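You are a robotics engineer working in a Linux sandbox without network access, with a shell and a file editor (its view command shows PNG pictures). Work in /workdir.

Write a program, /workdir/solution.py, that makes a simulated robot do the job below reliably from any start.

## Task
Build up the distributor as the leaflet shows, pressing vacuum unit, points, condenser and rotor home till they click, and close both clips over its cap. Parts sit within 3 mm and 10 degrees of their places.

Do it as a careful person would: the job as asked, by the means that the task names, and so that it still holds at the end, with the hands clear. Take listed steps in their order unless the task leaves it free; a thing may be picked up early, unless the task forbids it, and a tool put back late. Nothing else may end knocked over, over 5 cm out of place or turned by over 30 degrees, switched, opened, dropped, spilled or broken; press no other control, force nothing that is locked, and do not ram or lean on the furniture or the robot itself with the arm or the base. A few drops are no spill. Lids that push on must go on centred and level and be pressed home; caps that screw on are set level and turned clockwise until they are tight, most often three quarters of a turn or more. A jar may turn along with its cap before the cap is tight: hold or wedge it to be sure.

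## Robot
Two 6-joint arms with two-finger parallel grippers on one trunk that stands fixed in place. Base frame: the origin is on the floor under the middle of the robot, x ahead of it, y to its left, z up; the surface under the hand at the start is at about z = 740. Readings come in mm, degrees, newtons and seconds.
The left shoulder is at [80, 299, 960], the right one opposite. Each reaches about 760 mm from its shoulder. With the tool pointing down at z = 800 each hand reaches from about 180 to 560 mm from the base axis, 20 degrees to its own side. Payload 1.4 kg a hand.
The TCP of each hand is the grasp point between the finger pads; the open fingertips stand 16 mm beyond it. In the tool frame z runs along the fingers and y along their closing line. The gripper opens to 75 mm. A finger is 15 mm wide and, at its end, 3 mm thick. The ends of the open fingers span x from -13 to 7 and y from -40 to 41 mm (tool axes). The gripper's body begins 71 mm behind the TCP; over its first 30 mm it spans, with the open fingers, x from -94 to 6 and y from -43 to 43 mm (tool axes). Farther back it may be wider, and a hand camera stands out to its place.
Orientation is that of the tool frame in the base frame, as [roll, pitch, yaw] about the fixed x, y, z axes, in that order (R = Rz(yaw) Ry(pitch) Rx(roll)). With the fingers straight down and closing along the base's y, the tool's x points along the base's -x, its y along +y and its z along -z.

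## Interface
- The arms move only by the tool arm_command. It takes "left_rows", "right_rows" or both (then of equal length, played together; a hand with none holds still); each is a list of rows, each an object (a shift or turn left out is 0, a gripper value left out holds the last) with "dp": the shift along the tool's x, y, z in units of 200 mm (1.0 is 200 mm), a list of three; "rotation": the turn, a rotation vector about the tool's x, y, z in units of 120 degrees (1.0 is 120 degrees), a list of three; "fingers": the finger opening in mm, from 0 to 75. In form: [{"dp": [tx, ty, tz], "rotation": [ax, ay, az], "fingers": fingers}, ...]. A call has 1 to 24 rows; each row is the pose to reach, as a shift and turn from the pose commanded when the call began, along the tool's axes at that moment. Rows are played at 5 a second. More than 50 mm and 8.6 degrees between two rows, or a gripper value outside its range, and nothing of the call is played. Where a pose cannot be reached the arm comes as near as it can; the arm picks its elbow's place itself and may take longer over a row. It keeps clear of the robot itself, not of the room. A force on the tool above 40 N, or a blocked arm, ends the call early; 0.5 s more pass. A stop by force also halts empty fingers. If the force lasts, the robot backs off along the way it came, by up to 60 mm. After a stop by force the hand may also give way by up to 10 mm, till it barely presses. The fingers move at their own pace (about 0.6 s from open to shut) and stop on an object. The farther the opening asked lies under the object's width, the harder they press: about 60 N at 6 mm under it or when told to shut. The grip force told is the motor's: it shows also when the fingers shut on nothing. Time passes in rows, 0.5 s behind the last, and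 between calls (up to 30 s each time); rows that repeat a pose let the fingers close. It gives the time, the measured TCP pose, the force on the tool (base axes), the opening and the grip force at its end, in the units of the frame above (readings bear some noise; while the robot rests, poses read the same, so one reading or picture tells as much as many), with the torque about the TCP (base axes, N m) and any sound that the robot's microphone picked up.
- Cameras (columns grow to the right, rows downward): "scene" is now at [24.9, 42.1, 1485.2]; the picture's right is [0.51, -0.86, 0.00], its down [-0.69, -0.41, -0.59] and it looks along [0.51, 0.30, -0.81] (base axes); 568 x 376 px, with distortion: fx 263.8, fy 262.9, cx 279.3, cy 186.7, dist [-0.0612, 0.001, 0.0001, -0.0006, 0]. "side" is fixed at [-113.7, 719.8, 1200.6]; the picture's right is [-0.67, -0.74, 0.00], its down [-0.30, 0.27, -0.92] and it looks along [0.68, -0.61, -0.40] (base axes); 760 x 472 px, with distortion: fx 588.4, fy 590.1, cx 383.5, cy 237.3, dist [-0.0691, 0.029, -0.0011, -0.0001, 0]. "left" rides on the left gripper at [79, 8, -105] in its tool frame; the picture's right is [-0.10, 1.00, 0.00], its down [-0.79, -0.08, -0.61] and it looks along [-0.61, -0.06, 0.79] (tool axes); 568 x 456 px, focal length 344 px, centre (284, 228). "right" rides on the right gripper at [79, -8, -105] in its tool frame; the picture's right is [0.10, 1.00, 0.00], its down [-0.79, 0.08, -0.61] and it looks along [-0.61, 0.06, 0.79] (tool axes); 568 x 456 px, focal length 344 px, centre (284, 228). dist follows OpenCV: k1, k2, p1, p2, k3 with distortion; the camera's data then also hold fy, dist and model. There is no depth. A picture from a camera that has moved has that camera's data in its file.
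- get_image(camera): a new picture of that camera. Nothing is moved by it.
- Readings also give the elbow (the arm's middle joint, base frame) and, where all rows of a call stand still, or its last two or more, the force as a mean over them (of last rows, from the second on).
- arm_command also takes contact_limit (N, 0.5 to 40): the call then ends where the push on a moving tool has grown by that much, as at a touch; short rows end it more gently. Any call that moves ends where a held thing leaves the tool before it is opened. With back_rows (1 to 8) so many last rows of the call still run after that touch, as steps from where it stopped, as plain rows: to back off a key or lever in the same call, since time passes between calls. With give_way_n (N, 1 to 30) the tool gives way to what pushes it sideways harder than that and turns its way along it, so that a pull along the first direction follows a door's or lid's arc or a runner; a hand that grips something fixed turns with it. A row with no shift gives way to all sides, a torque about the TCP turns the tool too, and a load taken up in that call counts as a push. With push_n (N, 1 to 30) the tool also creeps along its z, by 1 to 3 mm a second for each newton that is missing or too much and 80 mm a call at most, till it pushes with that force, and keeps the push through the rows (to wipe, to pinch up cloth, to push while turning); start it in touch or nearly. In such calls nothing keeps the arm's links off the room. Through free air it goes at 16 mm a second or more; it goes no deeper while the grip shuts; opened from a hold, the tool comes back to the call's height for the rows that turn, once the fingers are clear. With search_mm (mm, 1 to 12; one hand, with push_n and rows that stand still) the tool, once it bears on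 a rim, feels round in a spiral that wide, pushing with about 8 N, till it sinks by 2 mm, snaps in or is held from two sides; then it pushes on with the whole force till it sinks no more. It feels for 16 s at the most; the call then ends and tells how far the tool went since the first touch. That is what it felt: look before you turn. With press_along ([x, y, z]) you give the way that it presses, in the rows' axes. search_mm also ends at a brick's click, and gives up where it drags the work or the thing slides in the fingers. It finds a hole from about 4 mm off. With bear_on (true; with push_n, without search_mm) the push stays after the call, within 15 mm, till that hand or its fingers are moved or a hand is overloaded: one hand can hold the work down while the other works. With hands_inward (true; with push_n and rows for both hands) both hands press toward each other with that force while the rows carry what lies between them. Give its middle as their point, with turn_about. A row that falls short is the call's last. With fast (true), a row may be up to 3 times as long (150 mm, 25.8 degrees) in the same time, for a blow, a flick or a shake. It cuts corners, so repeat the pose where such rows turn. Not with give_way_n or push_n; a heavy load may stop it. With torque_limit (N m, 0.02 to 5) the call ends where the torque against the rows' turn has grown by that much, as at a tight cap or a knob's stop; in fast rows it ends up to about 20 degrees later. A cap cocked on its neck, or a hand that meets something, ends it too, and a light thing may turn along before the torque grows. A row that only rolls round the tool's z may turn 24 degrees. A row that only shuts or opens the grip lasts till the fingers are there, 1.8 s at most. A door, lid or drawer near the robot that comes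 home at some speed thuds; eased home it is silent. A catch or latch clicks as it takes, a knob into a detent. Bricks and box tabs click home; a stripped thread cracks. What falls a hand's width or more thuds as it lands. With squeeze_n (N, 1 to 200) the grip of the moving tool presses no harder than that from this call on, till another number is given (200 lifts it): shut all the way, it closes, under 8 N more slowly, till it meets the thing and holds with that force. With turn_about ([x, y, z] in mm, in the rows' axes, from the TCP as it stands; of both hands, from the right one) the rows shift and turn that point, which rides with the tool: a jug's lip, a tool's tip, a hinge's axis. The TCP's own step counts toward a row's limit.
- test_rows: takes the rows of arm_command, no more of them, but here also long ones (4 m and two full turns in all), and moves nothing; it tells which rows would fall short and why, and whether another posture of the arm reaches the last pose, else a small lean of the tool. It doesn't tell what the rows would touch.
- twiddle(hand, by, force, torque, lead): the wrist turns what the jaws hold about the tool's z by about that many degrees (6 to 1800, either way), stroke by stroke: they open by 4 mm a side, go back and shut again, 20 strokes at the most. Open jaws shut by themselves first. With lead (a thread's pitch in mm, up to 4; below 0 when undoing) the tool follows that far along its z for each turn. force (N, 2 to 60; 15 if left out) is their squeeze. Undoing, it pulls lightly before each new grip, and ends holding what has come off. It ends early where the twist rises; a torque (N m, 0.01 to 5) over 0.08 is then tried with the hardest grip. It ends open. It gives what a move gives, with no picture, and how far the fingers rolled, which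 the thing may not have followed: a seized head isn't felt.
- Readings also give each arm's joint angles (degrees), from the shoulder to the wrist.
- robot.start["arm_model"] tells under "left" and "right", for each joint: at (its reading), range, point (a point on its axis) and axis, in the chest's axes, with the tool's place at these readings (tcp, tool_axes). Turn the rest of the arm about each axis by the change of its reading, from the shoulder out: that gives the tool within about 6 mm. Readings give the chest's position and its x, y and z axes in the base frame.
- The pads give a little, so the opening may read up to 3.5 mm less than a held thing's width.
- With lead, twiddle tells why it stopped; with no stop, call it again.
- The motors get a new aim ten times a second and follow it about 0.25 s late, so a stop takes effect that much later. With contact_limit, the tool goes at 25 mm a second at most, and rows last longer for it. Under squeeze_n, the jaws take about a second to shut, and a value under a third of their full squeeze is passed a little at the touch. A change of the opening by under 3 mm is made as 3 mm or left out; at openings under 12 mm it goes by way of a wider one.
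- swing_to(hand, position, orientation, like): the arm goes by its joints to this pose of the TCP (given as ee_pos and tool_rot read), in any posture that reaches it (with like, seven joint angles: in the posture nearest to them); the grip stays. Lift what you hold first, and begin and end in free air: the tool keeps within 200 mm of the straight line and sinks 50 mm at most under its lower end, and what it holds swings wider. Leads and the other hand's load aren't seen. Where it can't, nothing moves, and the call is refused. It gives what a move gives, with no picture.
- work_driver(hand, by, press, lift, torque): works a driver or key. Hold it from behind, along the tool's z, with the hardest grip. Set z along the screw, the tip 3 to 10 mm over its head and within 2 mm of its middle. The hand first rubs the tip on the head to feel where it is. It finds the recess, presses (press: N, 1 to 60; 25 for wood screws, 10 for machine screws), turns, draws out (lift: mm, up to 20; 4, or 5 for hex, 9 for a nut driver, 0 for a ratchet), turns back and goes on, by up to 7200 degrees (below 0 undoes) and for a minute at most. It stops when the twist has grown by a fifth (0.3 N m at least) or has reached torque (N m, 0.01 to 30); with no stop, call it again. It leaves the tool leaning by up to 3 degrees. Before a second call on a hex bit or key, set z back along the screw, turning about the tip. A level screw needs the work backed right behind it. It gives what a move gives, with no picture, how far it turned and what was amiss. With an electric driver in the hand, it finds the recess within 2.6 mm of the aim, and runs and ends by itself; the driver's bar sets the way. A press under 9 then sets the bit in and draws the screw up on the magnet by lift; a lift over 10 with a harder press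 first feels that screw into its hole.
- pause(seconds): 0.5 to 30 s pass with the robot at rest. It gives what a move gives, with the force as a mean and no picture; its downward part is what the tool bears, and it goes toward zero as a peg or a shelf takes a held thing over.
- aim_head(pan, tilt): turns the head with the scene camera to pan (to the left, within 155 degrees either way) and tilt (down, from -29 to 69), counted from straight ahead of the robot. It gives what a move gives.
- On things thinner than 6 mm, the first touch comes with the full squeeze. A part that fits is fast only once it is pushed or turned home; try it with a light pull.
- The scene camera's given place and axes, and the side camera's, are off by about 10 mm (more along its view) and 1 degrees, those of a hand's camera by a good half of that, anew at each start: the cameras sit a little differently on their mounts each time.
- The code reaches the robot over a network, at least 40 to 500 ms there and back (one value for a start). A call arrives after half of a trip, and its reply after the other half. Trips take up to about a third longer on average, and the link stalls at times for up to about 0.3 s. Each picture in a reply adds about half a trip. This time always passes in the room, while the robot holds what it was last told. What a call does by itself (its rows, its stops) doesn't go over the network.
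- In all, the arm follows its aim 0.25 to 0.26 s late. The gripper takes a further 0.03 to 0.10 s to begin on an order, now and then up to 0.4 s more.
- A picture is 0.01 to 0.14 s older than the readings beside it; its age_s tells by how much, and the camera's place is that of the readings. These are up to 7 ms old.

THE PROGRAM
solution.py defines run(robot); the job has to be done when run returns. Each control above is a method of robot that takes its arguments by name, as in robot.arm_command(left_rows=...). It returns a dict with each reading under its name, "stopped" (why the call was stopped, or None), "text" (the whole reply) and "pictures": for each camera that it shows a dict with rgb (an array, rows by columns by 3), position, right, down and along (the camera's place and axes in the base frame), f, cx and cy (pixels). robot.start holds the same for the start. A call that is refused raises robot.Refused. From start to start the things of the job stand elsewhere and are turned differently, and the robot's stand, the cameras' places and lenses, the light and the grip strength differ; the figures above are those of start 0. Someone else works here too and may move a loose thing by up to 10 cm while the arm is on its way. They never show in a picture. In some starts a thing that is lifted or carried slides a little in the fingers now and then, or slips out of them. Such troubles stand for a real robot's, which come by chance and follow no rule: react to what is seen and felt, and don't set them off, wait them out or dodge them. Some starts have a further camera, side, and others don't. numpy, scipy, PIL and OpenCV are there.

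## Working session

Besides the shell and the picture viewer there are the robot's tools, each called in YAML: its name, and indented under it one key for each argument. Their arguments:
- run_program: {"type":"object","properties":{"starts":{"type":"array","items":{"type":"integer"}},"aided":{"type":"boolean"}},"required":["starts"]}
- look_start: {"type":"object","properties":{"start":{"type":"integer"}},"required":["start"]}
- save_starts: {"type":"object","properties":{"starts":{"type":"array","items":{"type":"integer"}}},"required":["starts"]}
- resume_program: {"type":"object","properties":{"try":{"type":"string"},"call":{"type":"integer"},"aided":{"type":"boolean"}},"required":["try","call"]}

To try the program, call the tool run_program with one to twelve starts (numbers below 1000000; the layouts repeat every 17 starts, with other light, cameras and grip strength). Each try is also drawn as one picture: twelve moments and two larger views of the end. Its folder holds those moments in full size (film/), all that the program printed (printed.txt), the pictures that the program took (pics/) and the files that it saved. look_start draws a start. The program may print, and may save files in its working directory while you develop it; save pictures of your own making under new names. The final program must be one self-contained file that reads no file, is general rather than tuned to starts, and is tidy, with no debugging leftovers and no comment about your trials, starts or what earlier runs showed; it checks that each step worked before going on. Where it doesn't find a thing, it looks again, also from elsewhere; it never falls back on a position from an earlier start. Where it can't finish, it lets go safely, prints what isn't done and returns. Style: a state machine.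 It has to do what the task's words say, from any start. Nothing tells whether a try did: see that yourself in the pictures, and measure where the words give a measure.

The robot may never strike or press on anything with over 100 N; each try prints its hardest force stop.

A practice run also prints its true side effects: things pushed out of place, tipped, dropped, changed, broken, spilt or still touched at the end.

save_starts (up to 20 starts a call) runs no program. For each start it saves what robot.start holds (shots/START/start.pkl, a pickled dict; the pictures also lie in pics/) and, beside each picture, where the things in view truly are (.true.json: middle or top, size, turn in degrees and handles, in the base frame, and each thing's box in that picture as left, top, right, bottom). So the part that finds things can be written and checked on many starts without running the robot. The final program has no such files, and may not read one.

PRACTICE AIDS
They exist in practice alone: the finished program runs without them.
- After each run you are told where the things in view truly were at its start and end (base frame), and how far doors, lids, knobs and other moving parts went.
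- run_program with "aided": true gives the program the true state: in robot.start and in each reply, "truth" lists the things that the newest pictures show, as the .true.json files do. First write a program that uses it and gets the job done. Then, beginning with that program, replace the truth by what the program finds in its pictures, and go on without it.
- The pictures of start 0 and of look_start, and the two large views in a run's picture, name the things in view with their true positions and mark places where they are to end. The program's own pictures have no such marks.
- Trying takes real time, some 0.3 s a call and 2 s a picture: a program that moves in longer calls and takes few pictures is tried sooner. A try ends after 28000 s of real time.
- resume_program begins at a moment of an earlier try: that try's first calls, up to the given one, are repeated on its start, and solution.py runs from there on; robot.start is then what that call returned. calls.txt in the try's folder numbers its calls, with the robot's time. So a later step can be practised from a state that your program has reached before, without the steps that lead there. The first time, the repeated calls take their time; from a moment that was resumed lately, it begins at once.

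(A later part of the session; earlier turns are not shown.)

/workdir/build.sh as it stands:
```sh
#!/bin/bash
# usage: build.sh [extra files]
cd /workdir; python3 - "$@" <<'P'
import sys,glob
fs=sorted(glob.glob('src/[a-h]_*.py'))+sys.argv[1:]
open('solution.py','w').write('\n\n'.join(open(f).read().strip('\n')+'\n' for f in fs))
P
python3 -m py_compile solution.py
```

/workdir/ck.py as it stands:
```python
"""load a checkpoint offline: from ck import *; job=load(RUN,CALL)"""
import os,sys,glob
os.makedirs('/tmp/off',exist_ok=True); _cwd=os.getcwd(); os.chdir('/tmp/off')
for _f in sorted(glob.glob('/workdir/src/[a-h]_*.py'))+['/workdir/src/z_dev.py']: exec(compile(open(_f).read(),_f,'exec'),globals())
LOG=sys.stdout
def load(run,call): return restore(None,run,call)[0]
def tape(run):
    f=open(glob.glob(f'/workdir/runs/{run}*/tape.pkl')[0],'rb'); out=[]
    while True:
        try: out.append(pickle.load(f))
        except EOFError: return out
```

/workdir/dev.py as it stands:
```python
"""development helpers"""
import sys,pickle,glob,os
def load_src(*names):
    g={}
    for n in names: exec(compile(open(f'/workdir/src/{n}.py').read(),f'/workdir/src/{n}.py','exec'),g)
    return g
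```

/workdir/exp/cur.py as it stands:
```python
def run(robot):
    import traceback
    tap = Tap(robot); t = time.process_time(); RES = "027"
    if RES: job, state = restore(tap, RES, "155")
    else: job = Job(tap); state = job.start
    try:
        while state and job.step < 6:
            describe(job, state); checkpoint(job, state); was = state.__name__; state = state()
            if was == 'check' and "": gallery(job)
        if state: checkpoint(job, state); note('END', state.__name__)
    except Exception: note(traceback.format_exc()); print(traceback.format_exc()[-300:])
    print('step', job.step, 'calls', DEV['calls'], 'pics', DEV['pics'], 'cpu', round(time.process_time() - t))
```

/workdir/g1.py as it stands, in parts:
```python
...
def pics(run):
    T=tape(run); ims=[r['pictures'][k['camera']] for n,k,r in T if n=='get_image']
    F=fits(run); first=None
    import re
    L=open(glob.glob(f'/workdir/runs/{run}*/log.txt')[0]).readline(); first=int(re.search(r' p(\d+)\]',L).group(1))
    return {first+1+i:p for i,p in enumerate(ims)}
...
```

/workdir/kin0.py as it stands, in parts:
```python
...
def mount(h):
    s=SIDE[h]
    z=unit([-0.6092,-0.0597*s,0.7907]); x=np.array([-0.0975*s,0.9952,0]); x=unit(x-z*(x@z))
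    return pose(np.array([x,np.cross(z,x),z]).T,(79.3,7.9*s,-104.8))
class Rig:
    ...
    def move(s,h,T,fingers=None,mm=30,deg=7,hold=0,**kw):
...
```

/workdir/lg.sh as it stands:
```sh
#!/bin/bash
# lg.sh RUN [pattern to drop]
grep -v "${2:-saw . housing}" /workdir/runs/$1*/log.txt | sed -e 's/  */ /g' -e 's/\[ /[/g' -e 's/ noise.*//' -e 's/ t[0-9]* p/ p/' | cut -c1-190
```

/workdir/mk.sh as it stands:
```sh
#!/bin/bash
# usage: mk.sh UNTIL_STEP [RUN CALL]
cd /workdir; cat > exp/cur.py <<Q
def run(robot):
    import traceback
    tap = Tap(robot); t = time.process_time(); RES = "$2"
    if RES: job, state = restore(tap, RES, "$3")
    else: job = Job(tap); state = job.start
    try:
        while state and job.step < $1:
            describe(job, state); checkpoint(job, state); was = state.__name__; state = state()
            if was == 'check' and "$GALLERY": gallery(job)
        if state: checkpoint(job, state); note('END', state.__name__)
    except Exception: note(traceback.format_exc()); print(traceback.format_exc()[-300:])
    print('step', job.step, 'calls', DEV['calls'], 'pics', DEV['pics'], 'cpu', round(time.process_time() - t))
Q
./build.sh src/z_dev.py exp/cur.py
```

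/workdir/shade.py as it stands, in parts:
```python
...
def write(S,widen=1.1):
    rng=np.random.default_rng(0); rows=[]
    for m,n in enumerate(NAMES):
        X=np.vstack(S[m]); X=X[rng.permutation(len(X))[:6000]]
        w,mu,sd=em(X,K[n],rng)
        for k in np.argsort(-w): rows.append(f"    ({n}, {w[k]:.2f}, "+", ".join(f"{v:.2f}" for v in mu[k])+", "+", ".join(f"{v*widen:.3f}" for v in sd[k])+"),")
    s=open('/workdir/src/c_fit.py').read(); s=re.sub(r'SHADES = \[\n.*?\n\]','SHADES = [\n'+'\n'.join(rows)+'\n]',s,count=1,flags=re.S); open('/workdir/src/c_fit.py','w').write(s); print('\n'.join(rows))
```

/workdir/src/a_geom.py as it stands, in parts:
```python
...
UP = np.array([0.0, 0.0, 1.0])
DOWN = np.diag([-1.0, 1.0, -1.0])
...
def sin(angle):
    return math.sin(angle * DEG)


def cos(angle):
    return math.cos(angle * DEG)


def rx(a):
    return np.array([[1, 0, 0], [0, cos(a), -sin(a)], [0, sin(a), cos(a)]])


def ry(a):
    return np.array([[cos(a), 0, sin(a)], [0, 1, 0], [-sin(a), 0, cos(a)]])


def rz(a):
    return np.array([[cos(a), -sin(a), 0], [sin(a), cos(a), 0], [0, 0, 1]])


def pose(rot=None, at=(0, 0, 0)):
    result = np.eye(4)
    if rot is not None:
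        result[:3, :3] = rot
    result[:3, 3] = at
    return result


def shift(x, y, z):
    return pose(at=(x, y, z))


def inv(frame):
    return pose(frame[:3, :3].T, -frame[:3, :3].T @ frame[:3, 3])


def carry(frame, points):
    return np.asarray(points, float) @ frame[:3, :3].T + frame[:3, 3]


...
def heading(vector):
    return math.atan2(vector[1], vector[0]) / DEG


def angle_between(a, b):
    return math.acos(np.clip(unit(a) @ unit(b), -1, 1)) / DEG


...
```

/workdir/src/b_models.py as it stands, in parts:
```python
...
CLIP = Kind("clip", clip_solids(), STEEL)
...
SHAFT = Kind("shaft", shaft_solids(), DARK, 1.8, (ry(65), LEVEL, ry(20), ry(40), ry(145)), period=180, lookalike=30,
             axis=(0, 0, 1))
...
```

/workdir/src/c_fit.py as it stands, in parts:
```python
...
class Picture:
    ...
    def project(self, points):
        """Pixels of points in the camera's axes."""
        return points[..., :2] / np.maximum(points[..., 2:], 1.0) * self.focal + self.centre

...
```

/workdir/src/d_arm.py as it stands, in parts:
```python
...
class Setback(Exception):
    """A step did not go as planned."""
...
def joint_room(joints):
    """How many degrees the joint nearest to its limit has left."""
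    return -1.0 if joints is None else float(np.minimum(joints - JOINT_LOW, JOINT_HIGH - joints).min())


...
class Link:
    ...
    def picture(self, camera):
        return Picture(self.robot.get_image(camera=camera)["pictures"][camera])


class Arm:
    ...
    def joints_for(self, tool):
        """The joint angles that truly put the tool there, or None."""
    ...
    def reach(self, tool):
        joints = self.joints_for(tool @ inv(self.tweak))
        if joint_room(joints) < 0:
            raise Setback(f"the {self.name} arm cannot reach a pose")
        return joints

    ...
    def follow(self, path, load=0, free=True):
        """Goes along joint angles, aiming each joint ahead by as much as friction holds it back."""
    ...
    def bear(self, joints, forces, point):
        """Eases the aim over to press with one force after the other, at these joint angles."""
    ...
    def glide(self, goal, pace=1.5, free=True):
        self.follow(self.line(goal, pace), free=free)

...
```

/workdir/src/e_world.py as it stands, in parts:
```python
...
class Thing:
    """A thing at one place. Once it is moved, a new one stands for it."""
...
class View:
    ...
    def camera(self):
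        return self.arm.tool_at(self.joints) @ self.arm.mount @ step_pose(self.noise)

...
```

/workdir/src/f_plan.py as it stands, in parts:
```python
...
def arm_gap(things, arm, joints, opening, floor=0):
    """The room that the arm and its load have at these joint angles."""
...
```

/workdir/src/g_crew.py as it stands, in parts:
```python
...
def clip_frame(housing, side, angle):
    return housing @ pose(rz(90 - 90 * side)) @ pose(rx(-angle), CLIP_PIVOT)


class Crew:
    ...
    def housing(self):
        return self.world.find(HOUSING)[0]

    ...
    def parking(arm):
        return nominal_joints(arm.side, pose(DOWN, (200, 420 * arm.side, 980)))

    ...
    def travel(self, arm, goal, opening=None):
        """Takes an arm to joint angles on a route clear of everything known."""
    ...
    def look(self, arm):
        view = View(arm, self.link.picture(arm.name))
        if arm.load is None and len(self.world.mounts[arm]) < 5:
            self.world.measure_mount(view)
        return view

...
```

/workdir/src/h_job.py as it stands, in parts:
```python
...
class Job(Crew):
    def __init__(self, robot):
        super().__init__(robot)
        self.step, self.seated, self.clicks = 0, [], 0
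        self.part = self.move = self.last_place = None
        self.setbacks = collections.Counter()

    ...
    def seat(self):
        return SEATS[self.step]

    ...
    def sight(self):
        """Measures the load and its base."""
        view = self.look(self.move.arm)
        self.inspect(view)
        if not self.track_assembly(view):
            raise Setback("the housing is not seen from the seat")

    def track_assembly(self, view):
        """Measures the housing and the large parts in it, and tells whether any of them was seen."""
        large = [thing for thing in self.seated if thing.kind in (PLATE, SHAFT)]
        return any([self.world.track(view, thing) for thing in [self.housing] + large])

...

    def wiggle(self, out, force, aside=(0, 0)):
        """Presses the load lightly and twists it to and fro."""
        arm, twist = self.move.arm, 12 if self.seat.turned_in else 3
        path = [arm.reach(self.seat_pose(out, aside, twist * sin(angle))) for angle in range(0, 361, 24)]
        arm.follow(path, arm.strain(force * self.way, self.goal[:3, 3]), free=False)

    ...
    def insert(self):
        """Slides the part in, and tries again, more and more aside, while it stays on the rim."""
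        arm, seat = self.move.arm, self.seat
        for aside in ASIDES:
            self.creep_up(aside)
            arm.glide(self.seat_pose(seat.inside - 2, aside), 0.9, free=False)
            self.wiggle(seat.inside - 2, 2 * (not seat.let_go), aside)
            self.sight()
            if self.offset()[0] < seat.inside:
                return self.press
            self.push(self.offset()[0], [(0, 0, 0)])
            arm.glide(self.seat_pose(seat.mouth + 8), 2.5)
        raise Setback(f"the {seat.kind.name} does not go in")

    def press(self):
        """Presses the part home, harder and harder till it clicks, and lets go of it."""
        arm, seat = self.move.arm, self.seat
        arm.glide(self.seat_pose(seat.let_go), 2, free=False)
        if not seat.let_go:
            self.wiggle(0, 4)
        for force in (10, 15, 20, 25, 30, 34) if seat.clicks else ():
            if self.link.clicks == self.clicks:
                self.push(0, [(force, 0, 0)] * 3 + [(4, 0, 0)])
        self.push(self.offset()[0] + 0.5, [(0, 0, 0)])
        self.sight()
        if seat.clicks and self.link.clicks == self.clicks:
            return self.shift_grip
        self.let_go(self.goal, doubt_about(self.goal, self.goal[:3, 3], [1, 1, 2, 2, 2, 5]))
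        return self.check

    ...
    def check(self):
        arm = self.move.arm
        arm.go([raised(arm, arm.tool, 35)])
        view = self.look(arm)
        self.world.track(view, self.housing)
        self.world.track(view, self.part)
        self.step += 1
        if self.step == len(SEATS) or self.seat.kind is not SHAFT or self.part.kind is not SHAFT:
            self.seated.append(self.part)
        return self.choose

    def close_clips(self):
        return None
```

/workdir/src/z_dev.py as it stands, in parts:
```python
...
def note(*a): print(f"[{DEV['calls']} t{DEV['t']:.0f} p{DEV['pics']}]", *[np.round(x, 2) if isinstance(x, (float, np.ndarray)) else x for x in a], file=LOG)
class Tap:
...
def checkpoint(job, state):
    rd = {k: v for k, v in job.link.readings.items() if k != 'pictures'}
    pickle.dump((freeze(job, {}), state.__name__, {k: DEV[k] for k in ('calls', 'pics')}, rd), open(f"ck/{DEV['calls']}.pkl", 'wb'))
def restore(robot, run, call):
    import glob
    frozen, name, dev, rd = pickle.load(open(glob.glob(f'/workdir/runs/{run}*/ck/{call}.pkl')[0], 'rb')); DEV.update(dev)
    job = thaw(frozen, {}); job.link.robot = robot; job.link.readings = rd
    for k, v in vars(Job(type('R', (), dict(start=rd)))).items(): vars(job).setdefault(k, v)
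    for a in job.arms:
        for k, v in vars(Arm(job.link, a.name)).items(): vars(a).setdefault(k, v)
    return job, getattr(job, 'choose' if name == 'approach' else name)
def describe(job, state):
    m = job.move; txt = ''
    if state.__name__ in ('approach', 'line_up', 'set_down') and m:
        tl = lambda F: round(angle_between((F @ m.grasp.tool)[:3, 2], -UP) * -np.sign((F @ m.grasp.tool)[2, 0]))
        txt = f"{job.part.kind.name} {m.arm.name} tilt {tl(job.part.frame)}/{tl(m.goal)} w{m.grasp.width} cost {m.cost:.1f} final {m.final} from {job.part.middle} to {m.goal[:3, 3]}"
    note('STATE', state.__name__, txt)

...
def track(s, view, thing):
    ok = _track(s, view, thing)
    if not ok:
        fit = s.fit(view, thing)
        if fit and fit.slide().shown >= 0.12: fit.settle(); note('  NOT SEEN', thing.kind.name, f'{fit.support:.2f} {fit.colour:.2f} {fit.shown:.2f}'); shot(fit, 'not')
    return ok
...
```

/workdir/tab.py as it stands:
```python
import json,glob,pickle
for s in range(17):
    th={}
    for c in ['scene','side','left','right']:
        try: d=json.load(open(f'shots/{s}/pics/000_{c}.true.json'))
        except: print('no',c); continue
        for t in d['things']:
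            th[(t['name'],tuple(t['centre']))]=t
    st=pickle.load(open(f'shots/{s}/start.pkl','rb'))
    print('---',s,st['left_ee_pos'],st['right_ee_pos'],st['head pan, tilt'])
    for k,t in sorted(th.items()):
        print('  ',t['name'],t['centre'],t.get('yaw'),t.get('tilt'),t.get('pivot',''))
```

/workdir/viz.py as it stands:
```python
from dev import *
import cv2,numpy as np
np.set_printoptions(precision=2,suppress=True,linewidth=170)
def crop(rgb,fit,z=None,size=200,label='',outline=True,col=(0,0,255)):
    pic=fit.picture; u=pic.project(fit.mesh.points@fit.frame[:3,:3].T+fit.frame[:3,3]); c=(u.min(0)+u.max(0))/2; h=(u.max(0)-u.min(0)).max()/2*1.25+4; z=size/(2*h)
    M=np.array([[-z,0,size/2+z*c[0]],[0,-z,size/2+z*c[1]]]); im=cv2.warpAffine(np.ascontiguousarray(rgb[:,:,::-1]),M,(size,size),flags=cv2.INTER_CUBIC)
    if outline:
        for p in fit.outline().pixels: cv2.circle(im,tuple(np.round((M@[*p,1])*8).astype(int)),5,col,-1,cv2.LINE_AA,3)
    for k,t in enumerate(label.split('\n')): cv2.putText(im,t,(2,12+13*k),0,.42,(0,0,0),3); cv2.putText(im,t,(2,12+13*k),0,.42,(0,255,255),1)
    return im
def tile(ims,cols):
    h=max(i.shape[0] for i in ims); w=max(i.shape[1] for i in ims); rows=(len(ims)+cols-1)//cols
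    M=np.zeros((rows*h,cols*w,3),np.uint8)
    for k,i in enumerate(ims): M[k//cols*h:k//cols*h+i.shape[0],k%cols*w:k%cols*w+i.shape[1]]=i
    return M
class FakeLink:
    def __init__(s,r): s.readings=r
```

View /workdir/v/a.png

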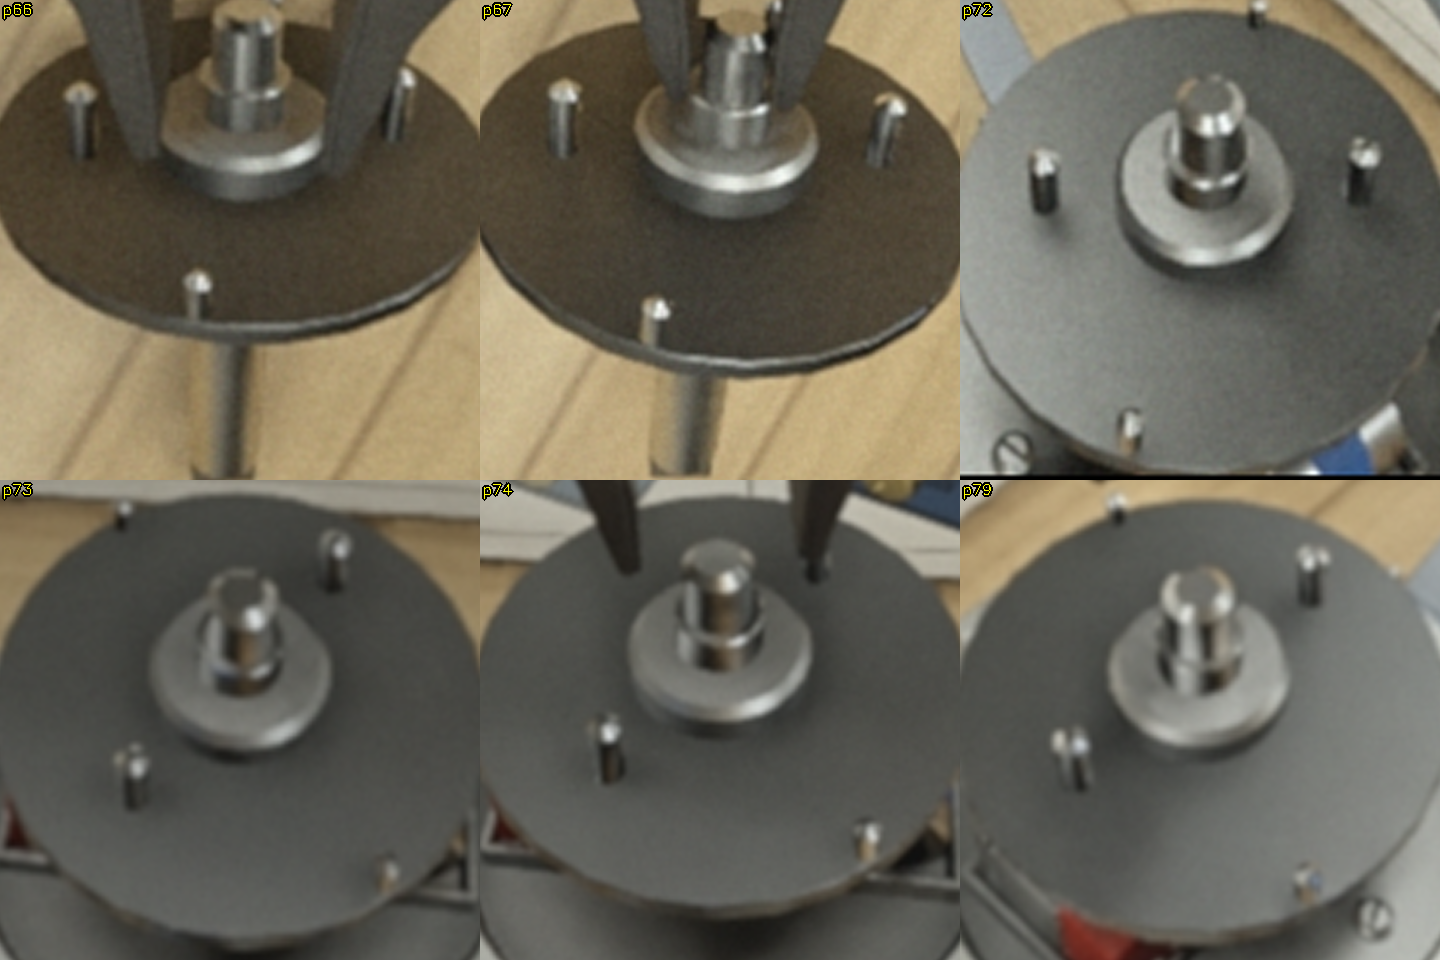

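```bash
cd /workdir; cat > exp/e2.py <<'Q'
def run(robot):
    tap = Tap(robot); job, state = restore(tap, "030", "294")
    shaft = job.seated[-1]; point = carry(shaft.frame, (0, 0, 90)); n = 0
    for arm in job.arms:
        job.travel(arm, arm.joints if arm is job.working else job.parking(arm), 20)
        outward = heading(point - arm.foot)
        for turn, tilt in ((-100, 20), (-50, 30), (0, 38), (50, 30), (100, 20), (0, 0)):
            rot = rz(outward + turn) @ ry(-tilt) @ DOWN
            for dist in (95, 105, 115, 130, 150):
                for sgn in (1,):
                    eye = point - dist * rot @ [-sin(12), 0, cos(12)]
                    joints = arm.joints_for(pose(rot, eye - rot @ arm.mount[:3, 3]))
                    ok = joint_room(joints) > 2 and arm_gap(job.world.things, arm, joints, arm.opening) > 6
                if ok: break
            if not ok: continue
            try: job.travel(arm, joints)
            except Setback as e: note(e); continue
            v = job.look(arm); job.track_assembly(v)
            u = v.picture.project(carry(inv(v.camera), point)); z = 7
            M = np.array([[-z, 0, 180 + z * u[0]], [0, -z, 180 + z * u[1]]]); im = cv2.warpAffine(np.ascontiguousarray(v.picture.raw[:, :, ::-1]), M, (360, 360), flags=cv2.INTER_CUBIC)
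            d = carry(inv(shaft.frame), v.camera[:3, 3]) - (0, 0, 90)
            cv2.putText(im, f'{arm.name[0]} az{heading(d):.0f} el{90-angle_between(d,UP):.0f} d{dist}', (2, 14), 0, .5, (0, 255, 255), 1)
            cv2.imwrite(f'stub{n:02d}.png', im); n += 1
Q
./build.sh src/z_dev.py exp/e2.py
```

```text
(no output)
```

resume_program:
  try: "030_start4"
  call: 294

```text
start 4: the program ran to its end; ended at 722 s after 22 calls; force stops 0; side effects: none; picture: runs/031_start4/film.png
truly, at the start (base frame, mm): breaker plate middle [256.0, 61.0, 749.0], turned 56.0 degrees; distributor shaft middle [355.0, -79.0, 762.0], turned 32.0 degrees; advance weight middle [384.0, -300.0, 744.0], turned 70.0 degrees; advance weight middle [406.0, -226.0, 744.0], turned -147.0 degrees; distributor cap middle [649.0, -316.0, 790.0], turned 119.0 degrees; vacuum unit middle [395.0, 190.0, 763.0], turned -72.0 degrees; breaker points middle [419.0, 285.0, 747.0], turned 0.0 degrees; condenser middle [521.0, 125.0, 748.0], turned 48.0 degrees; rotor middle [343.0, 54.0, 749.0], turned -88.0 degrees; right spring clip middle [463.0, -56.0, 812.0], turned to 75.0 degrees (shut 0.0, open 75.0); left spring clip middle [463.0, 107.0, 812.0], turned to 75.0 degrees (shut 0.0, open 75.0); distributor leaflet middle [682.0, 48.0, 873.0], turned -85.0 degrees
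truly, at the end (base frame, mm): breaker plate middle [459.0, 25.0, 823.0], turned -88.0 degrees; distributor shaft middle [463.0, 26.0, 821.0], turned 86.0 degrees; advance weight middle [384.0, -300.0, 744.0], turned 70.0 degrees; advance weight middle [406.0, -226.0, 744.0], turned -147.0 degrees; distributor cap middle [649.0, -316.0, 790.0], turned 119.0 degrees; vacuum unit middle [401.0, 25.0, 794.0], turned -90.0 degrees; breaker points middle [462.0, 51.0, 826.0], turned -88.0 degrees; rotor middle [343.0, 54.0, 749.0], turned -88.0 degrees; left spring clip middle [463.0, 107.0, 812.0], turned to 75.0 degrees (shut 0.0, open 75.0); right spring clip middle [463.0, -56.0, 812.0], turned to 75.0 degrees (shut 0.0, open 75.0); distributor leaflet middle [682.0, 48.0, 873.0], turned -85.0 degrees; jerky middle [358.0, 580.0, 750.0], turned 0.0 degrees; smoked cheese middle [513.0, 580.0, 751.0], turned 0.0 degrees; green gift box left front ear middle [310.0, 754.0, 741.0], turned to -0.0 degrees (shut 90.0, open 0.0); green gift box inner wall middle [423.0, 694.0, 741.0], turned to -0.0 degrees (shut 90.0, open 0.0); green gift box wall top middle [423.0, 723.0, 741.0], turned to -0.0 degrees (shut 90.0, open 0.0)
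truly, parts that move: right spring clip turns from 0 (shut) to 75 (open) degrees: 75 at the start, 75 to 75 on the way, 75 at the end; left spring clip turns from 0 (shut) to 75 (open) degrees: 75 at the start, 75 to 75 on the way, 75 at the end; green gift box inner wall turns from 90 (shut) to 0 (open) degrees: -0 at the start, -0 to -0 on the way, -0 at the end; green gift box left front ear turns from 90 (shut) to 0 (open) degrees: -0 at the start, -0 to -0 on the way, -0 at the end; green gift box wall top turns from 90 (shut) to 0 (open) degrees: -0 at the start, -0 to -0 on the way, -0 at the end
```

```bash
cd /workdir; python3 -c "
import glob,cv2
from viz import tile
fs=sorted(glob.glob('runs/031*/stub*.png')); print(len(fs)); cv2.imwrite('v/a.png',tile([cv2.imread(f) for f in fs],4))"
```

```text
9
```

View /workdir/v/a.png

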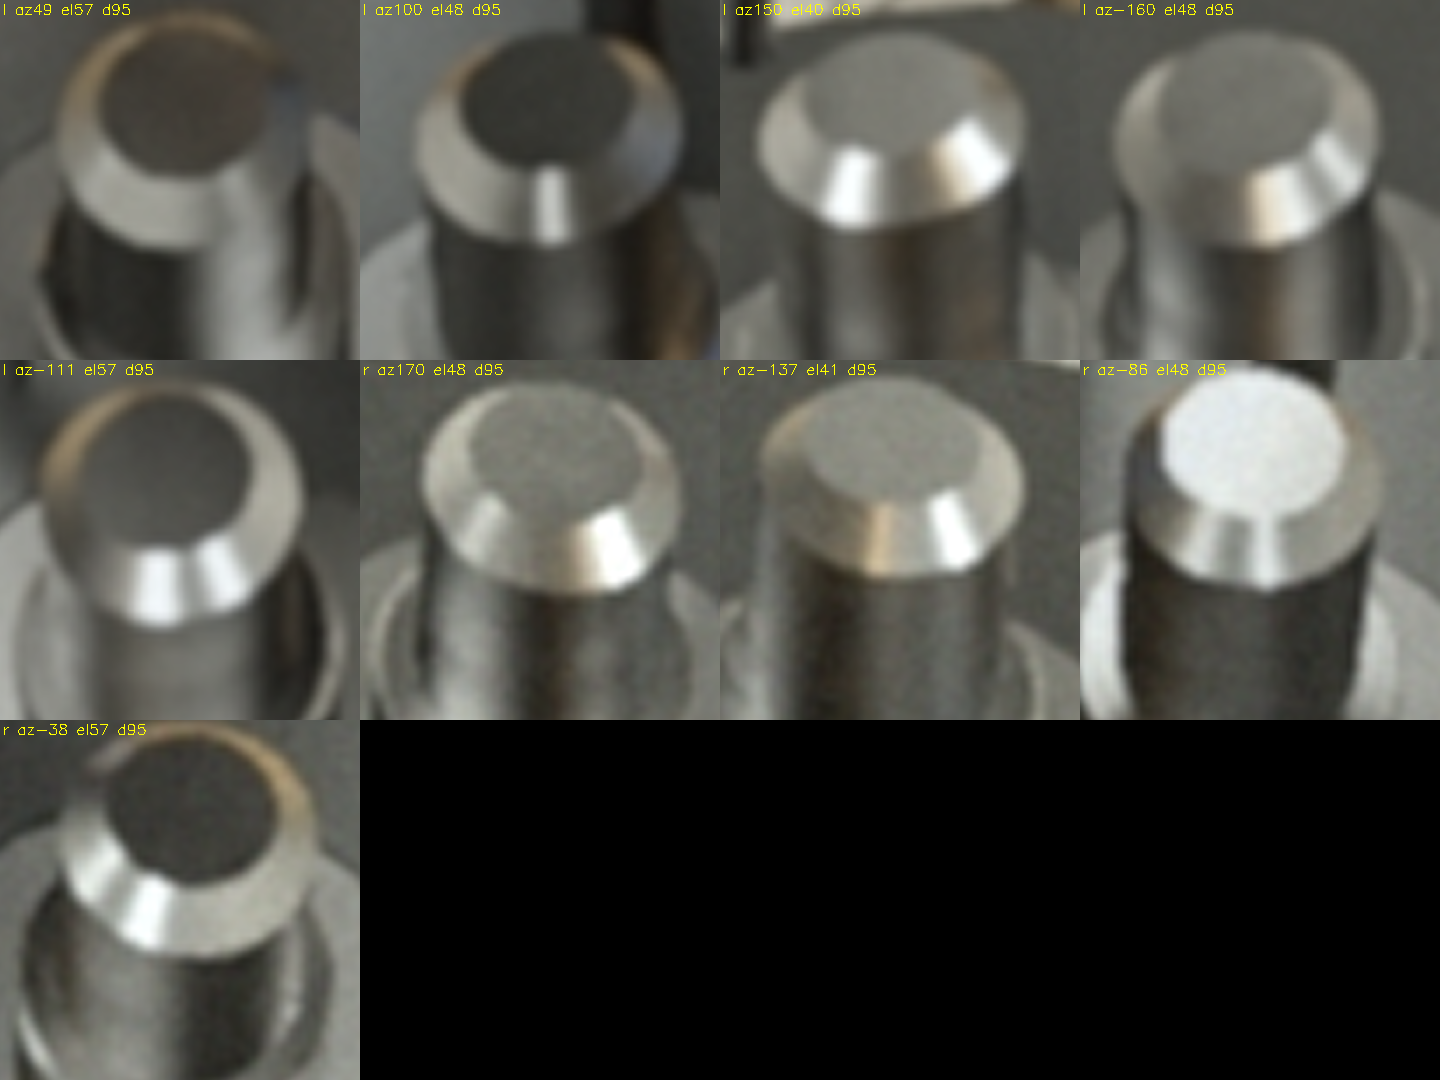

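```bash
cd /workdir; python3 -c "
import json
for t in json.load(open('shots/4/pics/000_scene.true.json'))['things']:
    if 'clip' in t['name']: print(t)"
cat > ed.py <<'P'
def sub(f,a,b):
    f='/workdir/src/'+f; s=open(f).read(); assert s.count(a)==1,(f,a,s.count(a)); open(f,'w').write(s.replace(a,b))
def between(f,a,b,new):
    f='/workdir/src/'+f; s=open(f).read(); assert s.count(a)==1,(a,s.count(a)); i=s.index(a); j=s.index(b,i+1) if b else len(s); open(f,'w').write(s[:i]+new+s[j:])
P
python3 - <<'P'
from ed import *
sub('h_job.py','''        if not seat.let_go:
            self.wiggle(0, 4)
''','''        if not seat.let_go:
            self.wiggle(0, 4, 3)
''')
sub('h_job.py','''    def wiggle(self, out, force, aside=(0, 0)):
        """Presses the load lightly and twists it to and fro."""
        arm, twist = self.move.arm, 12 if self.seat.turned_in else 3
''','''    def wiggle(self, out, force, twist, aside=(0, 0)):
        """Presses the load lightly and twists it to and fro."""
        arm = self.move.arm
''')
sub('h_job.py','self.wiggle(seat.inside - 2, 2 * (not seat.let_go), aside)','self.wiggle(seat.inside - 2, 2 * (not seat.let_go), 10 if seat.turned_in else 3, aside)')
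sub('h_job.py','''            self.seated.append(self.part)
''','''            if self.part.kind is SHAFT and self.part.frame[:3, 0] @ self.housing.frame[:3, 0] < 0:
                self.world.things.remove(self.part)
                self.part = Thing(SHAFT, self.part.frame @ pose(rz(180)))
                self.world.things.append(self.part)
                self.world.track(view, self.part)
            self.seated.append(self.part)
''')
P
cat > exp/e2.py <<'Q'
def run(robot):
    import traceback
    tap = Tap(robot); job, state = restore(tap, "030", "294")
    old = job.seated.pop(); job.world.things.remove(old)
    f = old.frame if old.frame[:3, 0] @ job.housing.frame[:3, 0] > 0 else old.frame @ pose(rz(180))
    job.part = Thing(SHAFT, f); job.world.things.append(job.part); job.seated.append(job.part)
    try:
        while state and job.step < 10:
            describe(job, state); checkpoint(job, state); state = state()
        checkpoint(job, state); note('END', state.__name__)
    except Exception: note(traceback.format_exc()); print(traceback.format_exc()[-300:])
Q
./build.sh src/z_dev.py exp/e2.py
```

```text
{'name': 'right spring clip', 'centre': [463.0, -56.0, 812.0], 'moves': 'turns', 'axis': [1.0, 0.0, 0.0], 'pivot': [463.0, -31.0, 806.0], 'now': 75.0, 'shut_open': [0.0, 75.0], 'box': [270, 158, 286, 166]}
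{'name': 'left spring clip', 'centre': [463.0, 107.0, 812.0], 'moves': 'turns', 'axis': [-1.0, 0.0, 0.0], 'pivot': [463.0, 81.0, 806.0], 'now': 75.0, 'shut_open': [0.0, 75.0]}
```

resume_program:
  try: "030_start4"
  call: 294
  aided: true

```text
start 4: the program ran to its end; ended at 916 s after 115 calls; force stops 0; side effects: distributor cap is still touched; picture: runs/032_start4/film.png
truly, at the start (base frame, mm): breaker plate middle [256.0, 61.0, 749.0], turned 56.0 degrees; distributor shaft middle [355.0, -79.0, 762.0], turned 32.0 degrees; advance weight middle [384.0, -300.0, 744.0], turned 70.0 degrees; advance weight middle [406.0, -226.0, 744.0], turned -147.0 degrees; distributor cap middle [649.0, -316.0, 790.0], turned 119.0 degrees; vacuum unit middle [395.0, 190.0, 763.0], turned -72.0 degrees; breaker points middle [419.0, 285.0, 747.0], turned 0.0 degrees; condenser middle [521.0, 125.0, 748.0], turned 48.0 degrees; rotor middle [343.0, 54.0, 749.0], turned -88.0 degrees; right spring clip middle [463.0, -56.0, 812.0], turned to 75.0 degrees (shut 0.0, open 75.0); left spring clip middle [463.0, 107.0, 812.0], turned to 75.0 degrees (shut 0.0, open 75.0); distributor leaflet middle [682.0, 48.0, 873.0], turned -85.0 degrees
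truly, at the end (base frame, mm): breaker plate middle [459.0, 25.0, 823.0], turned -88.0 degrees; distributor shaft middle [463.0, 25.0, 821.0], turned 86.0 degrees; advance weight middle [452.0, 39.0, 851.0], turned 84.0 degrees; advance weight middle [473.0, 11.0, 850.0], turned -93.0 degrees; distributor cap middle [460.0, 31.0, 896.0], turned 91.0 degrees; vacuum unit middle [401.0, 25.0, 794.0], turned -90.0 degrees; breaker points middle [462.0, 51.0, 826.0], turned -88.0 degrees; condenser middle [464.0, -1.0, 826.0], turned 92.0 degrees; rotor middle [462.0, 16.0, 867.0], turned -94.0 degrees; left spring clip middle [463.0, 107.0, 812.0], turned to 75.0 degrees (shut 0.0, open 75.0); right spring clip middle [463.0, -56.0, 812.0], turned to 75.0 degrees (shut 0.0, open 75.0); distributor leaflet middle [682.0, 48.0, 873.0], turned -85.0 degrees; jerky middle [358.0, 580.0, 750.0], turned 0.0 degrees; smoked cheese middle [513.0, 580.0, 751.0], turned 0.0 degrees; green gift box left front ear middle [310.0, 754.0, 741.0], turned to -0.0 degrees (shut 90.0, open 0.0); green gift box inner wall middle [423.0, 694.0, 741.0], turned to -0.0 degrees (shut 90.0, open 0.0)
truly, parts that move: right spring clip turns from 0 (shut) to 75 (open) degrees: 75 at the start, 75 to 75 on the way, 75 at the end; left spring clip turns from 0 (shut) to 75 (open) degrees: 75 at the start, 75 to 75 on the way, 75 at the end; green gift box left front ear turns from 90 (shut) to 0 (open) degrees: -0 at the start, -0 to -0 on the way, -0 at the end; green gift box inner wall turns from 90 (shut) to 0 (open) degrees: -0 at the start, -0 to -0 on the way, -0 at the end; green gift box wall top turns from 90 (shut) to 0 (open) degrees: -0 at the start, -0 to -0 on the way, -0 at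 the end
ine 1946, in line_up
    self.sight()
    ~~~~~~~~~~^^
  File "solution.py", line 2081, in sight
    _sight(s); a = s.move.arm
    ~~~~~~^^^
  File "solution.py", line 1932, in sight
    raise Setback("the housing is not seen from the seat")
<run_path>.Setback: the housing is not seen from the seat
```

```bash
cd /workdir; ./lg.sh 032 'saw . \|held\|glide'
```

```text
[294 p79] STATE choose 
[294 p79] STATE approach weight right tilt 20/20 w15.3 cost 2.1 final True from [386.29 -297.93 744.3 ] to [466.13 26.61 845.98]
[298 p80] STATE grip 
[306 p82] STATE convey 
[306 p82] STATE line_up weight right tilt 21/20 w15.3 cost 1.3 final True from [387.19 -299.46 744.2 ] to [466.13 26.61 845.98]
[308 p83] SIGHT miss [1.91 -1.54 34.57] rot [-0.1 -0.9 -0.9] F [-1.4 -2.4 -1.1] truth [([455.0, 38.0, 885.0], 87.0, 2), ([406.0, -226.0, 744.0], -147.0, 0)]
[310 p84] SIGHT miss [1.2 -0.98 20.9 ] rot [-0.2 0.4 0. ] F [1.3 0.5 0.6] truth [([454.0, 38.0, 871.0], 88.0, 1), ([406.0, -226.0, 744.0], -147.0, 0)]
[310 p84] STATE insert 
[314 p84] wiggle [0.7 0.1 6.8] -> [1. 1. 6.5] F [-1.9 -1. 0.8]
[315 p85] SIGHT miss [0.33 0.34 5.61] rot [0.6 -2.5 0.5] F [-1.9 -1. 0.8] truth [([454.0, 40.0, 857.0], 88.0, 2), ([406.0, -226.0, 744.0], -147.0, 0)]
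[315 p85] STATE press 
[317 p85] push 0 miss [0.83 0.19 6.32] F [0.5 0.1 -0.2] clicks 3
[318 p86] SIGHT miss [0.64 0.3 6.02] rot [-0.1 -0.5 0.4] F [0.5 0.1 -0.2] truth [([454.0, 41.0, 856.0], 88.0, 0), ([406.0, -226.0, 744.0], -147.0, 0)]
[320 p86] STATE check 
[322 p87] STATE choose 
[322 p87] STATE approach weight right tilt 20/19 w15.3 cost 2.1 final True from [408.33 -224.64 744.3 ] to [465.98 27.47 846.21]
[324 p88] STATE grip 
[335 p90] STATE convey 
[335 p90] STATE line_up weight right tilt 21/20 w15.3 cost 1.4 final True from [409.34 -226.2 744.21] to [465.98 27.48 846.21]
[337 p91] SIGHT miss [1.1 1.18 33.74] rot [1. 0.8 -0.1] F [-2.4 -1.5 -0.9] truth [([452.0, 41.0, 850.0], 85.0, 2), ([474.0, 13.0, 885.0], -93.0, 1)]
[339 p92] SIGHT miss [-2.61 0.79 17.05] rot [-1.3 -0.6 0.3] F [-1.7 -1.5 -0.9] truth [([452.0, 41.0, 850.0], 85.0, 2), ([471.0, 13.0, 868.0], -92.0, 0)]
[339 p92] STATE insert 
[345 p92] wiggle [0.6 -0.2 5.6] -> [0.2 0.7 6.9] F [2.2 2.6 -0.6]
[346 p93] SIGHT miss [-0.01 0.52 5.29] rot [1.8 0.9 0.6] F [2.2 2.6 -0.6] truth [([452.0, 42.0, 850.0], 85.0, 2), ([473.0, 13.0, 857.0], -92.0, 1)]
[346 p93] STATE press 
[348 p93] push 0 miss [-0.59 0.82 6.06] F [-2.3 -1. -0.2] clicks 3
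[349 p94] SIGHT miss [0.07 0.78 6.52] rot [0.5 0.1 0.7] F [-2.3 -1. -0.2] truth [([452.0, 42.0, 850.0], 85.0, 2), ([473.0, 13.0, 858.0], -93.0, 1)]
[351 p94] STATE check 
[353 p95] STATE choose 
[353 p95] STATE approach rotor left tilt -10/-11 w24 cost 0.8 final True from [344.46 54.48 748.96] to [466.03 27.95 858.6 ]
[359 p96] STATE grip 
[370 p98] STATE convey 
[370 p98] STATE line_up rotor left tilt -11/-11 w24 cost 0.2 final True from [344.79 54.77 748.96] to [466.04 27.95 858.6 ]
[372 p99] SIGHT miss [-1.61 0.54 34.67] rot [0.2 0. 0.2] F [-2.5 1.5 -0.6] truth [([461.0, 19.0, 902.0], -93.0, 2)]
[374 p100] SIGHT miss [0.78 0.31 19.47] rot [0.4 0.2 0. ] F [-1.1 -0.6 -0.3] truth [([463.0, 18.0, 887.0], -93.0, 2)]
[374 p100] STATE insert 
[381 p100] wiggle [0.5 -0.9 7.9] -> [-0.6 1. 1. ] F [-1.6 0. 2.1]
[382 p101] SIGHT miss [-0.52 0.38 1.99] rot [-0.1 0.2 0.4] F [-1.6 0. 2.1] truth [([462.0, 19.0, 868.0], -93.0, 2)]
[382 p101] STATE press 
[384 p101] wiggle [-0.5 -0. 2.2] -> [-0.7 -0. 1. ] F [-5. 1.3 5.3]
[385 p101] push 10 miss [-0.35 -0.64 1.29] F [1. -0.1 8.1] clicks 3
[386 p101] push 15 miss [-0.45 -0.56 1.06] F [-0.4 0.2 7.5] clicks 3
[387 p101] TEXT None snap [] []
[387 p101] push 20 miss [-0.33 0.01 0.01] F [1.1 0. 7.7] clicks 4
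[388 p101] push 0 miss [-0.58 -0.63 0.95] F [-1.3 0.1 1.2] clicks 4
[389 p102] SIGHT miss [-0.26 0.3 0.8 ] rot [0.5 0.7 -0.1] F [-1.3 0.1 1.2] truth [([463.0, 18.0, 867.0], -94.0, 2)]
[391 p102] STATE check 
[393 p103] STATE choose 
[393 p103] STATE approach cap right tilt 30/30 w17.2 cost 5.8 final True from [651.18 -315.29 789.52] to [465.7 26.48 818. ]
[398 p104] STATE grip 
[406 p106] STATE convey 
[406 p106] STATE line_up cap right tilt 30/30 w17.2 cost 4.9 final True from [651.75 -317.4 789.22] to [465.7 26.47 818.01]
[409 p107] Traceback (most recent call last):
 File "solution.py", line 2170, in run
 describe(job, state); checkpoint(job, state); state = state()
 ~~~~~^^
 File "solution.py", line 1946, in line_up
 self.sight()
 ~~~~~~~~~~^^
 File "solution.py", line 2081, in sight
 _sight(s); a = s.move.arm
 ~~~~~~^^^
 File "solution.py", line 1932, in sight
 raise Setback("the housing is not seen from the seat")
<run_path>.Setback: the housing is not seen from the seat
```

```bash
cd /workdir; ls runs/032*/pics | tail -4; python3 - <<'P'
from g1 import *
P=pics('032'); cv2.imwrite('v/a.png',np.hstack([np.ascontiguousarray(P[k]['rgb'][::-1,::-1,::-1]) for k in (103,107)]))
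P
./lg.sh 032 'glide' | sed -n '/391 p102/,$p' | grep 'saw\|held\|NOT'
```

```text
465_right.json
465_right.png
468_right.json
468_right.png
[393 p103] saw l housing 0.59 0.68 0.36 at [465.64 26.48 782. ] miss [-0.47 -1.01 -0.23 -0.18 0.12 -0.05]
[393 p103] saw l rotor 0.61 0.97 1.00 at [465.03 16.12 869.21] miss [2.52 -0.25 2.39 0.77 1.44 -0.64]
[398 p104] saw r cap 0.49 0.91 0.43 at [651.74 -316.9 789.56] miss [-0.58 0.1 -2.29 0.11 0.67 0. ]
[400 p105] saw r cap 0.50 0.70 0.70 at [651.75 -317.4 789.22] miss [-1.6 -0.26 -3.29 0.01 0.6 -0.14]
[406 p106] held cap 0.47 0.51 0.82 vs prior [0.49 0.04 0.35 -0.02 0.38 -0.06] open 16.4
[409 p107] held cap 0.50 0.80 0.82 vs prior [0.47 -0.04 0.44 -0.12 0.32 -0.13] open 16.4
```

View /workdir/v/a.png

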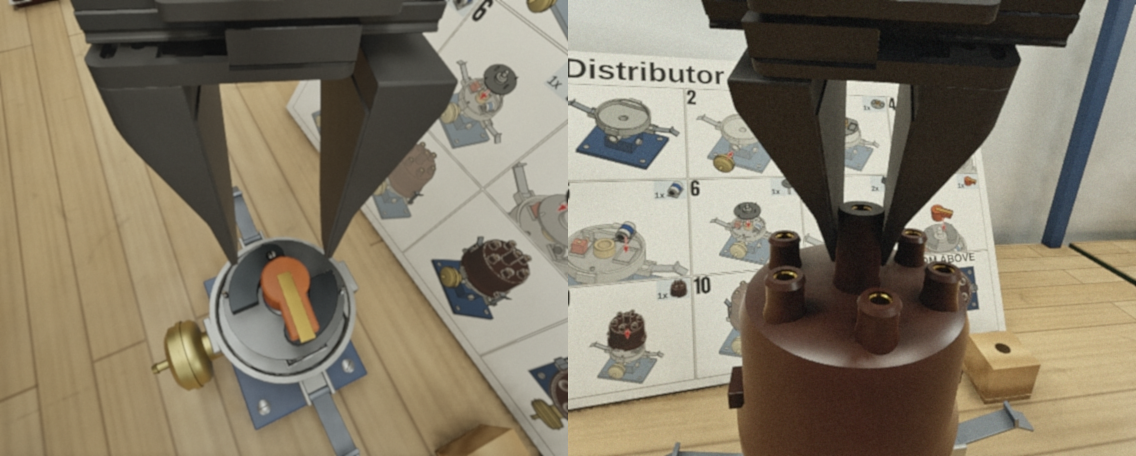

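```bash
cd /workdir; python3 - <<'P'
from ed import *
sub('h_job.py','''        if not self.track_assembly(view):
            raise Setback("the housing is not seen from the seat")
''','''        self.track_assembly(view)
''')
P
./mk.sh 10 032 406
```

```text
(no output)
```

resume_program:
  try: "032_start4"
  call: 406
  aided: true

```text
start 4: the program ran to its end; ended at 952 s after 21 calls; force stops 0; side effects: none; picture: runs/033_start4/film.png
truly, at the start (base frame, mm): breaker plate middle [256.0, 61.0, 749.0], turned 56.0 degrees; distributor shaft middle [355.0, -79.0, 762.0], turned 32.0 degrees; advance weight middle [384.0, -300.0, 744.0], turned 70.0 degrees; advance weight middle [406.0, -226.0, 744.0], turned -147.0 degrees; distributor cap middle [649.0, -316.0, 790.0], turned 119.0 degrees; vacuum unit middle [395.0, 190.0, 763.0], turned -72.0 degrees; breaker points middle [419.0, 285.0, 747.0], turned 0.0 degrees; condenser middle [521.0, 125.0, 748.0], turned 48.0 degrees; rotor middle [343.0, 54.0, 749.0], turned -88.0 degrees; right spring clip middle [463.0, -56.0, 812.0], turned to 75.0 degrees (shut 0.0, open 75.0); left spring clip middle [463.0, 107.0, 812.0], turned to 75.0 degrees (shut 0.0, open 75.0); distributor leaflet middle [682.0, 48.0, 873.0], turned -85.0 degrees
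truly, at the end (base frame, mm): breaker plate middle [459.0, 25.0, 823.0], turned -88.0 degrees; distributor shaft middle [463.0, 25.0, 821.0], turned 86.0 degrees; advance weight middle [452.0, 39.0, 851.0], turned 84.0 degrees; advance weight middle [473.0, 11.0, 850.0], turned -93.0 degrees; distributor cap middle [463.0, 26.0, 868.0], turned 91.0 degrees; vacuum unit middle [401.0, 25.0, 794.0], turned -90.0 degrees; breaker points middle [462.0, 51.0, 826.0], turned -88.0 degrees; rotor middle [462.0, 16.0, 867.0], turned -94.0 degrees; left spring clip middle [463.0, 107.0, 812.0], turned to 75.0 degrees (shut 0.0, open 75.0); right spring clip middle [463.0, -56.0, 812.0], turned to 75.0 degrees (shut 0.0, open 75.0); distributor leaflet middle [682.0, 48.0, 873.0], turned -85.0 degrees; jerky middle [358.0, 580.0, 750.0], turned 0.0 degrees; smoked cheese middle [513.0, 580.0, 751.0], turned 0.0 degrees; green gift box left front ear middle [310.0, 754.0, 741.0], turned to -0.0 degrees (shut 90.0, open 0.0); green gift box inner wall middle [423.0, 694.0, 741.0], turned to -0.0 degrees (shut 90.0, open 0.0)
truly, parts that move: right spring clip turns from 0 (shut) to 75 (open) degrees: 75 at the start, 75 to 75 on the way, 75 at the end; left spring clip turns from 0 (shut) to 75 (open) degrees: 75 at the start, 75 to 75 on the way, 75 at the end; green gift box left front ear turns from 90 (shut) to 0 (open) degrees: -0 at the start, -0 to -0 on the way, -0 at the end; green gift box inner wall turns from 90 (shut) to 0 (open) degrees: -0 at the start, -0 to -0 on the way, -0 at the end; green gift box wall top turns from 90 (shut) to 0 (open) degrees: -0 at the start, -0 to -0 on the way, -0 at the end
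step 10 calls 427 pics 111 cpu 2
```

```bash
cd /workdir; ./lg.sh 033 'held\|glide'
```

```text
[406 p106] STATE line_up cap right tilt 30/30 w17.2 cost 4.9 final True from [651.75 -317.4 789.22] to [465.7 26.47 818.01]
[409 p107] SIGHT miss [-1.78 4.98 29.17] rot [0.8 0.1 0.4] F [-1.5 -1.2 -2.9] truth [([460.0, 31.0, 895.0], 91.0, 1)]
[411 p108] SIGHT miss [-0.26 1.39 16.78] rot [0.4 -0.4 -0.1] F [-2.3 -1.8 -2.9] truth [([461.0, 28.0, 883.0], 90.0, 1)]
[411 p108] STATE insert 
[418 p108] wiggle [2.6 2.4 8.5] -> [-0. -0.8 0.4] F [-3.9 -4.5 -1.2]
[419 p109] SIGHT miss [-0.58 -0.62 0.57] rot [-0.1 0.3 0.7] F [-3.9 -4.5 -1.2] truth [([462.0, 26.0, 868.0], 91.0, 0)]
[419 p109] STATE press 
[421 p109] wiggle [0. 0.2 1.1] -> [0.2 -0.3 -0. ] F [-2.4 -2.8 1. ]
[422 p109] push 0 miss [1.54 -0.5 1.4 ] F [-1.9 -0.3 -0.9] clicks 4
[423 p110] SIGHT miss [0.82 -0.49 1.31] rot [0. 0.3 0.4] F [-1.9 -0.3 -0.9] truth [([463.0, 26.0, 868.0], 91.0, 0)]
[425 p110] STATE check 
[427 p111] NOT SEEN cap 0.15 0.64 0.38
[427 p111] END choose
```

```bash
cd /workdir; python3 tab.py | cut -c1-220 | head -20; python3 - <<'P'
from ed import *
between('h_job.py','    def close_clips(self):',None,'''    def clip_way(self, side, lean, roll):
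        """Tool poses that bring the shut fingertips under a clip's tab and lift it up to the cap."""
        hinge = clip_frame(self.housing.frame, side, 0)
        rot = hinge[:3, :3] @ rx(-lean) @ rz(roll + 90 - 90 * side) @ DOWN
        arc = [(62, 100), (42, 108)] + [(35 + angle / 18, angle) for angle in range(98, 0, -8)]
        return [pose(rot, carry(hinge, (0, r * sin(a), r * cos(a)))) @ shift(-2.5, 0, -16) for r, a in arc]

    def close_clips(self):
        side = self.open_clips[0]
        options, others = [], [thing for thing in self.world.things if thing.kind is not CLIP and thing not in self.seated]
        for arm, lean, roll in itertools.product(self.arms, (55, 45), range(-40, 41, 20)):
            way = self.clip_way(side, lean, roll)
            joints = [arm.joints_for(tool) for tool in way]
            if min(map(joint_room, joints)) > 5:
                room = min(arm_gap(others, arm, angles, 0) for angles in joints[::3])
                options.append((abs(roll) / 20 - lean / 10 + max(0, 12 - room), arm, way))
        if not options:
            raise Setback("a clip is out of reach")
        _, arm, way = min(options, key=lambda option: option[0])
        self.travel(arm, arm.reach(way[0]), 0)
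        self.track_assembly(self.look(arm))
        clicks = self.link.clicks
        arm.glide(way[1], 3)
        self.look(arm)
        arm.follow([arm.reach(tool) for tool in way[2:8]], free=False)
        self.look(arm)
        arm.follow([arm.reach(tool) for tool in way[8:]], free=False)
        note('arc', (arm.tool - way[-1])[:3, 3], arm.force)
        self.look(arm)
        inward, tip = -side * self.housing.frame[:3, 1], carry(way[-1], (2.5, 0, 16))
        for force in (5, 10, 15, 20, 25, 30):
            if self.link.clicks == clicks:
                arm.bear(arm.reach(way[-1]), [force * inward] * 3, tip)
                note('push', force, (arm.tool - way[-1])[:3, 3], arm.force)
                self.look(arm)
        arm.bear(arm.reach(way[-1]), [0 * inward], tip)
        arm.glide(shift(*(-30 * inward)) @ way[-1], 3, free=False)
        self.look(arm)
        self.open_clips.pop(0)
        return self.close_clips if self.open_clips else None
''')
sub('h_job.py',"self.step, self.seated, self.clicks = 0, [], 0","self.step, self.seated, self.clicks, self.open_clips = 0, [], 0, [1, -1]")
P
./mk.sh 11 033 427
```

```text
--- 0 [267.1, 290.2, 991.5] [271.7, -14.8, 992.2] [30.7, 53.6]
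   advance weight [571.0, 90.0, 744.0] -10.0 0 
   advance weight [577.0, 300.0, 744.0] -10.0 0 
   breaker plate [429.0, 418.0, 749.0] 0.0 0 
   breaker points [519.0, 464.0, 747.0] 4.0 90 
   condenser [306.0, 320.0, 748.0] 35.0 0 
   distributor cap [418.0, -71.0, 790.0] -145.0 0 
   distributor shaft [379.0, 137.0, 762.0] 63.0 65 
   left spring clip [513.0, 256.0, 812.0] None None [513.0, 231.0, 806.0]
   right spring clip [513.0, 94.0, 812.0] None None [513.0, 119.0, 806.0]
   rotor [441.0, 41.0, 749.0] 94.0 0 
   vacuum unit [373.0, 313.0, 763.0] -110.0 90 
--- 1 [294.9, 261.9, 992.0] [298.8, -398.1, 988.3] [-0.5, 60.4]
   advance weight [544.0, 66.0, 744.0] 132.0 0 
   advance weight [599.0, 395.0, 744.0] -115.0 0 
   brass thrust washer [398.0, -435.0, 744.0] -90.0 0 
   breaker plate [619.0, 206.0, 749.0] -92.0 0 
   breaker points [427.0, 166.0, 747.0] -8.0 90 
   condenser [465.0, 346.0, 748.0] -9.0 0 
   distributor cap [444.0, -189.0, 790.0] -174.0 0 
```

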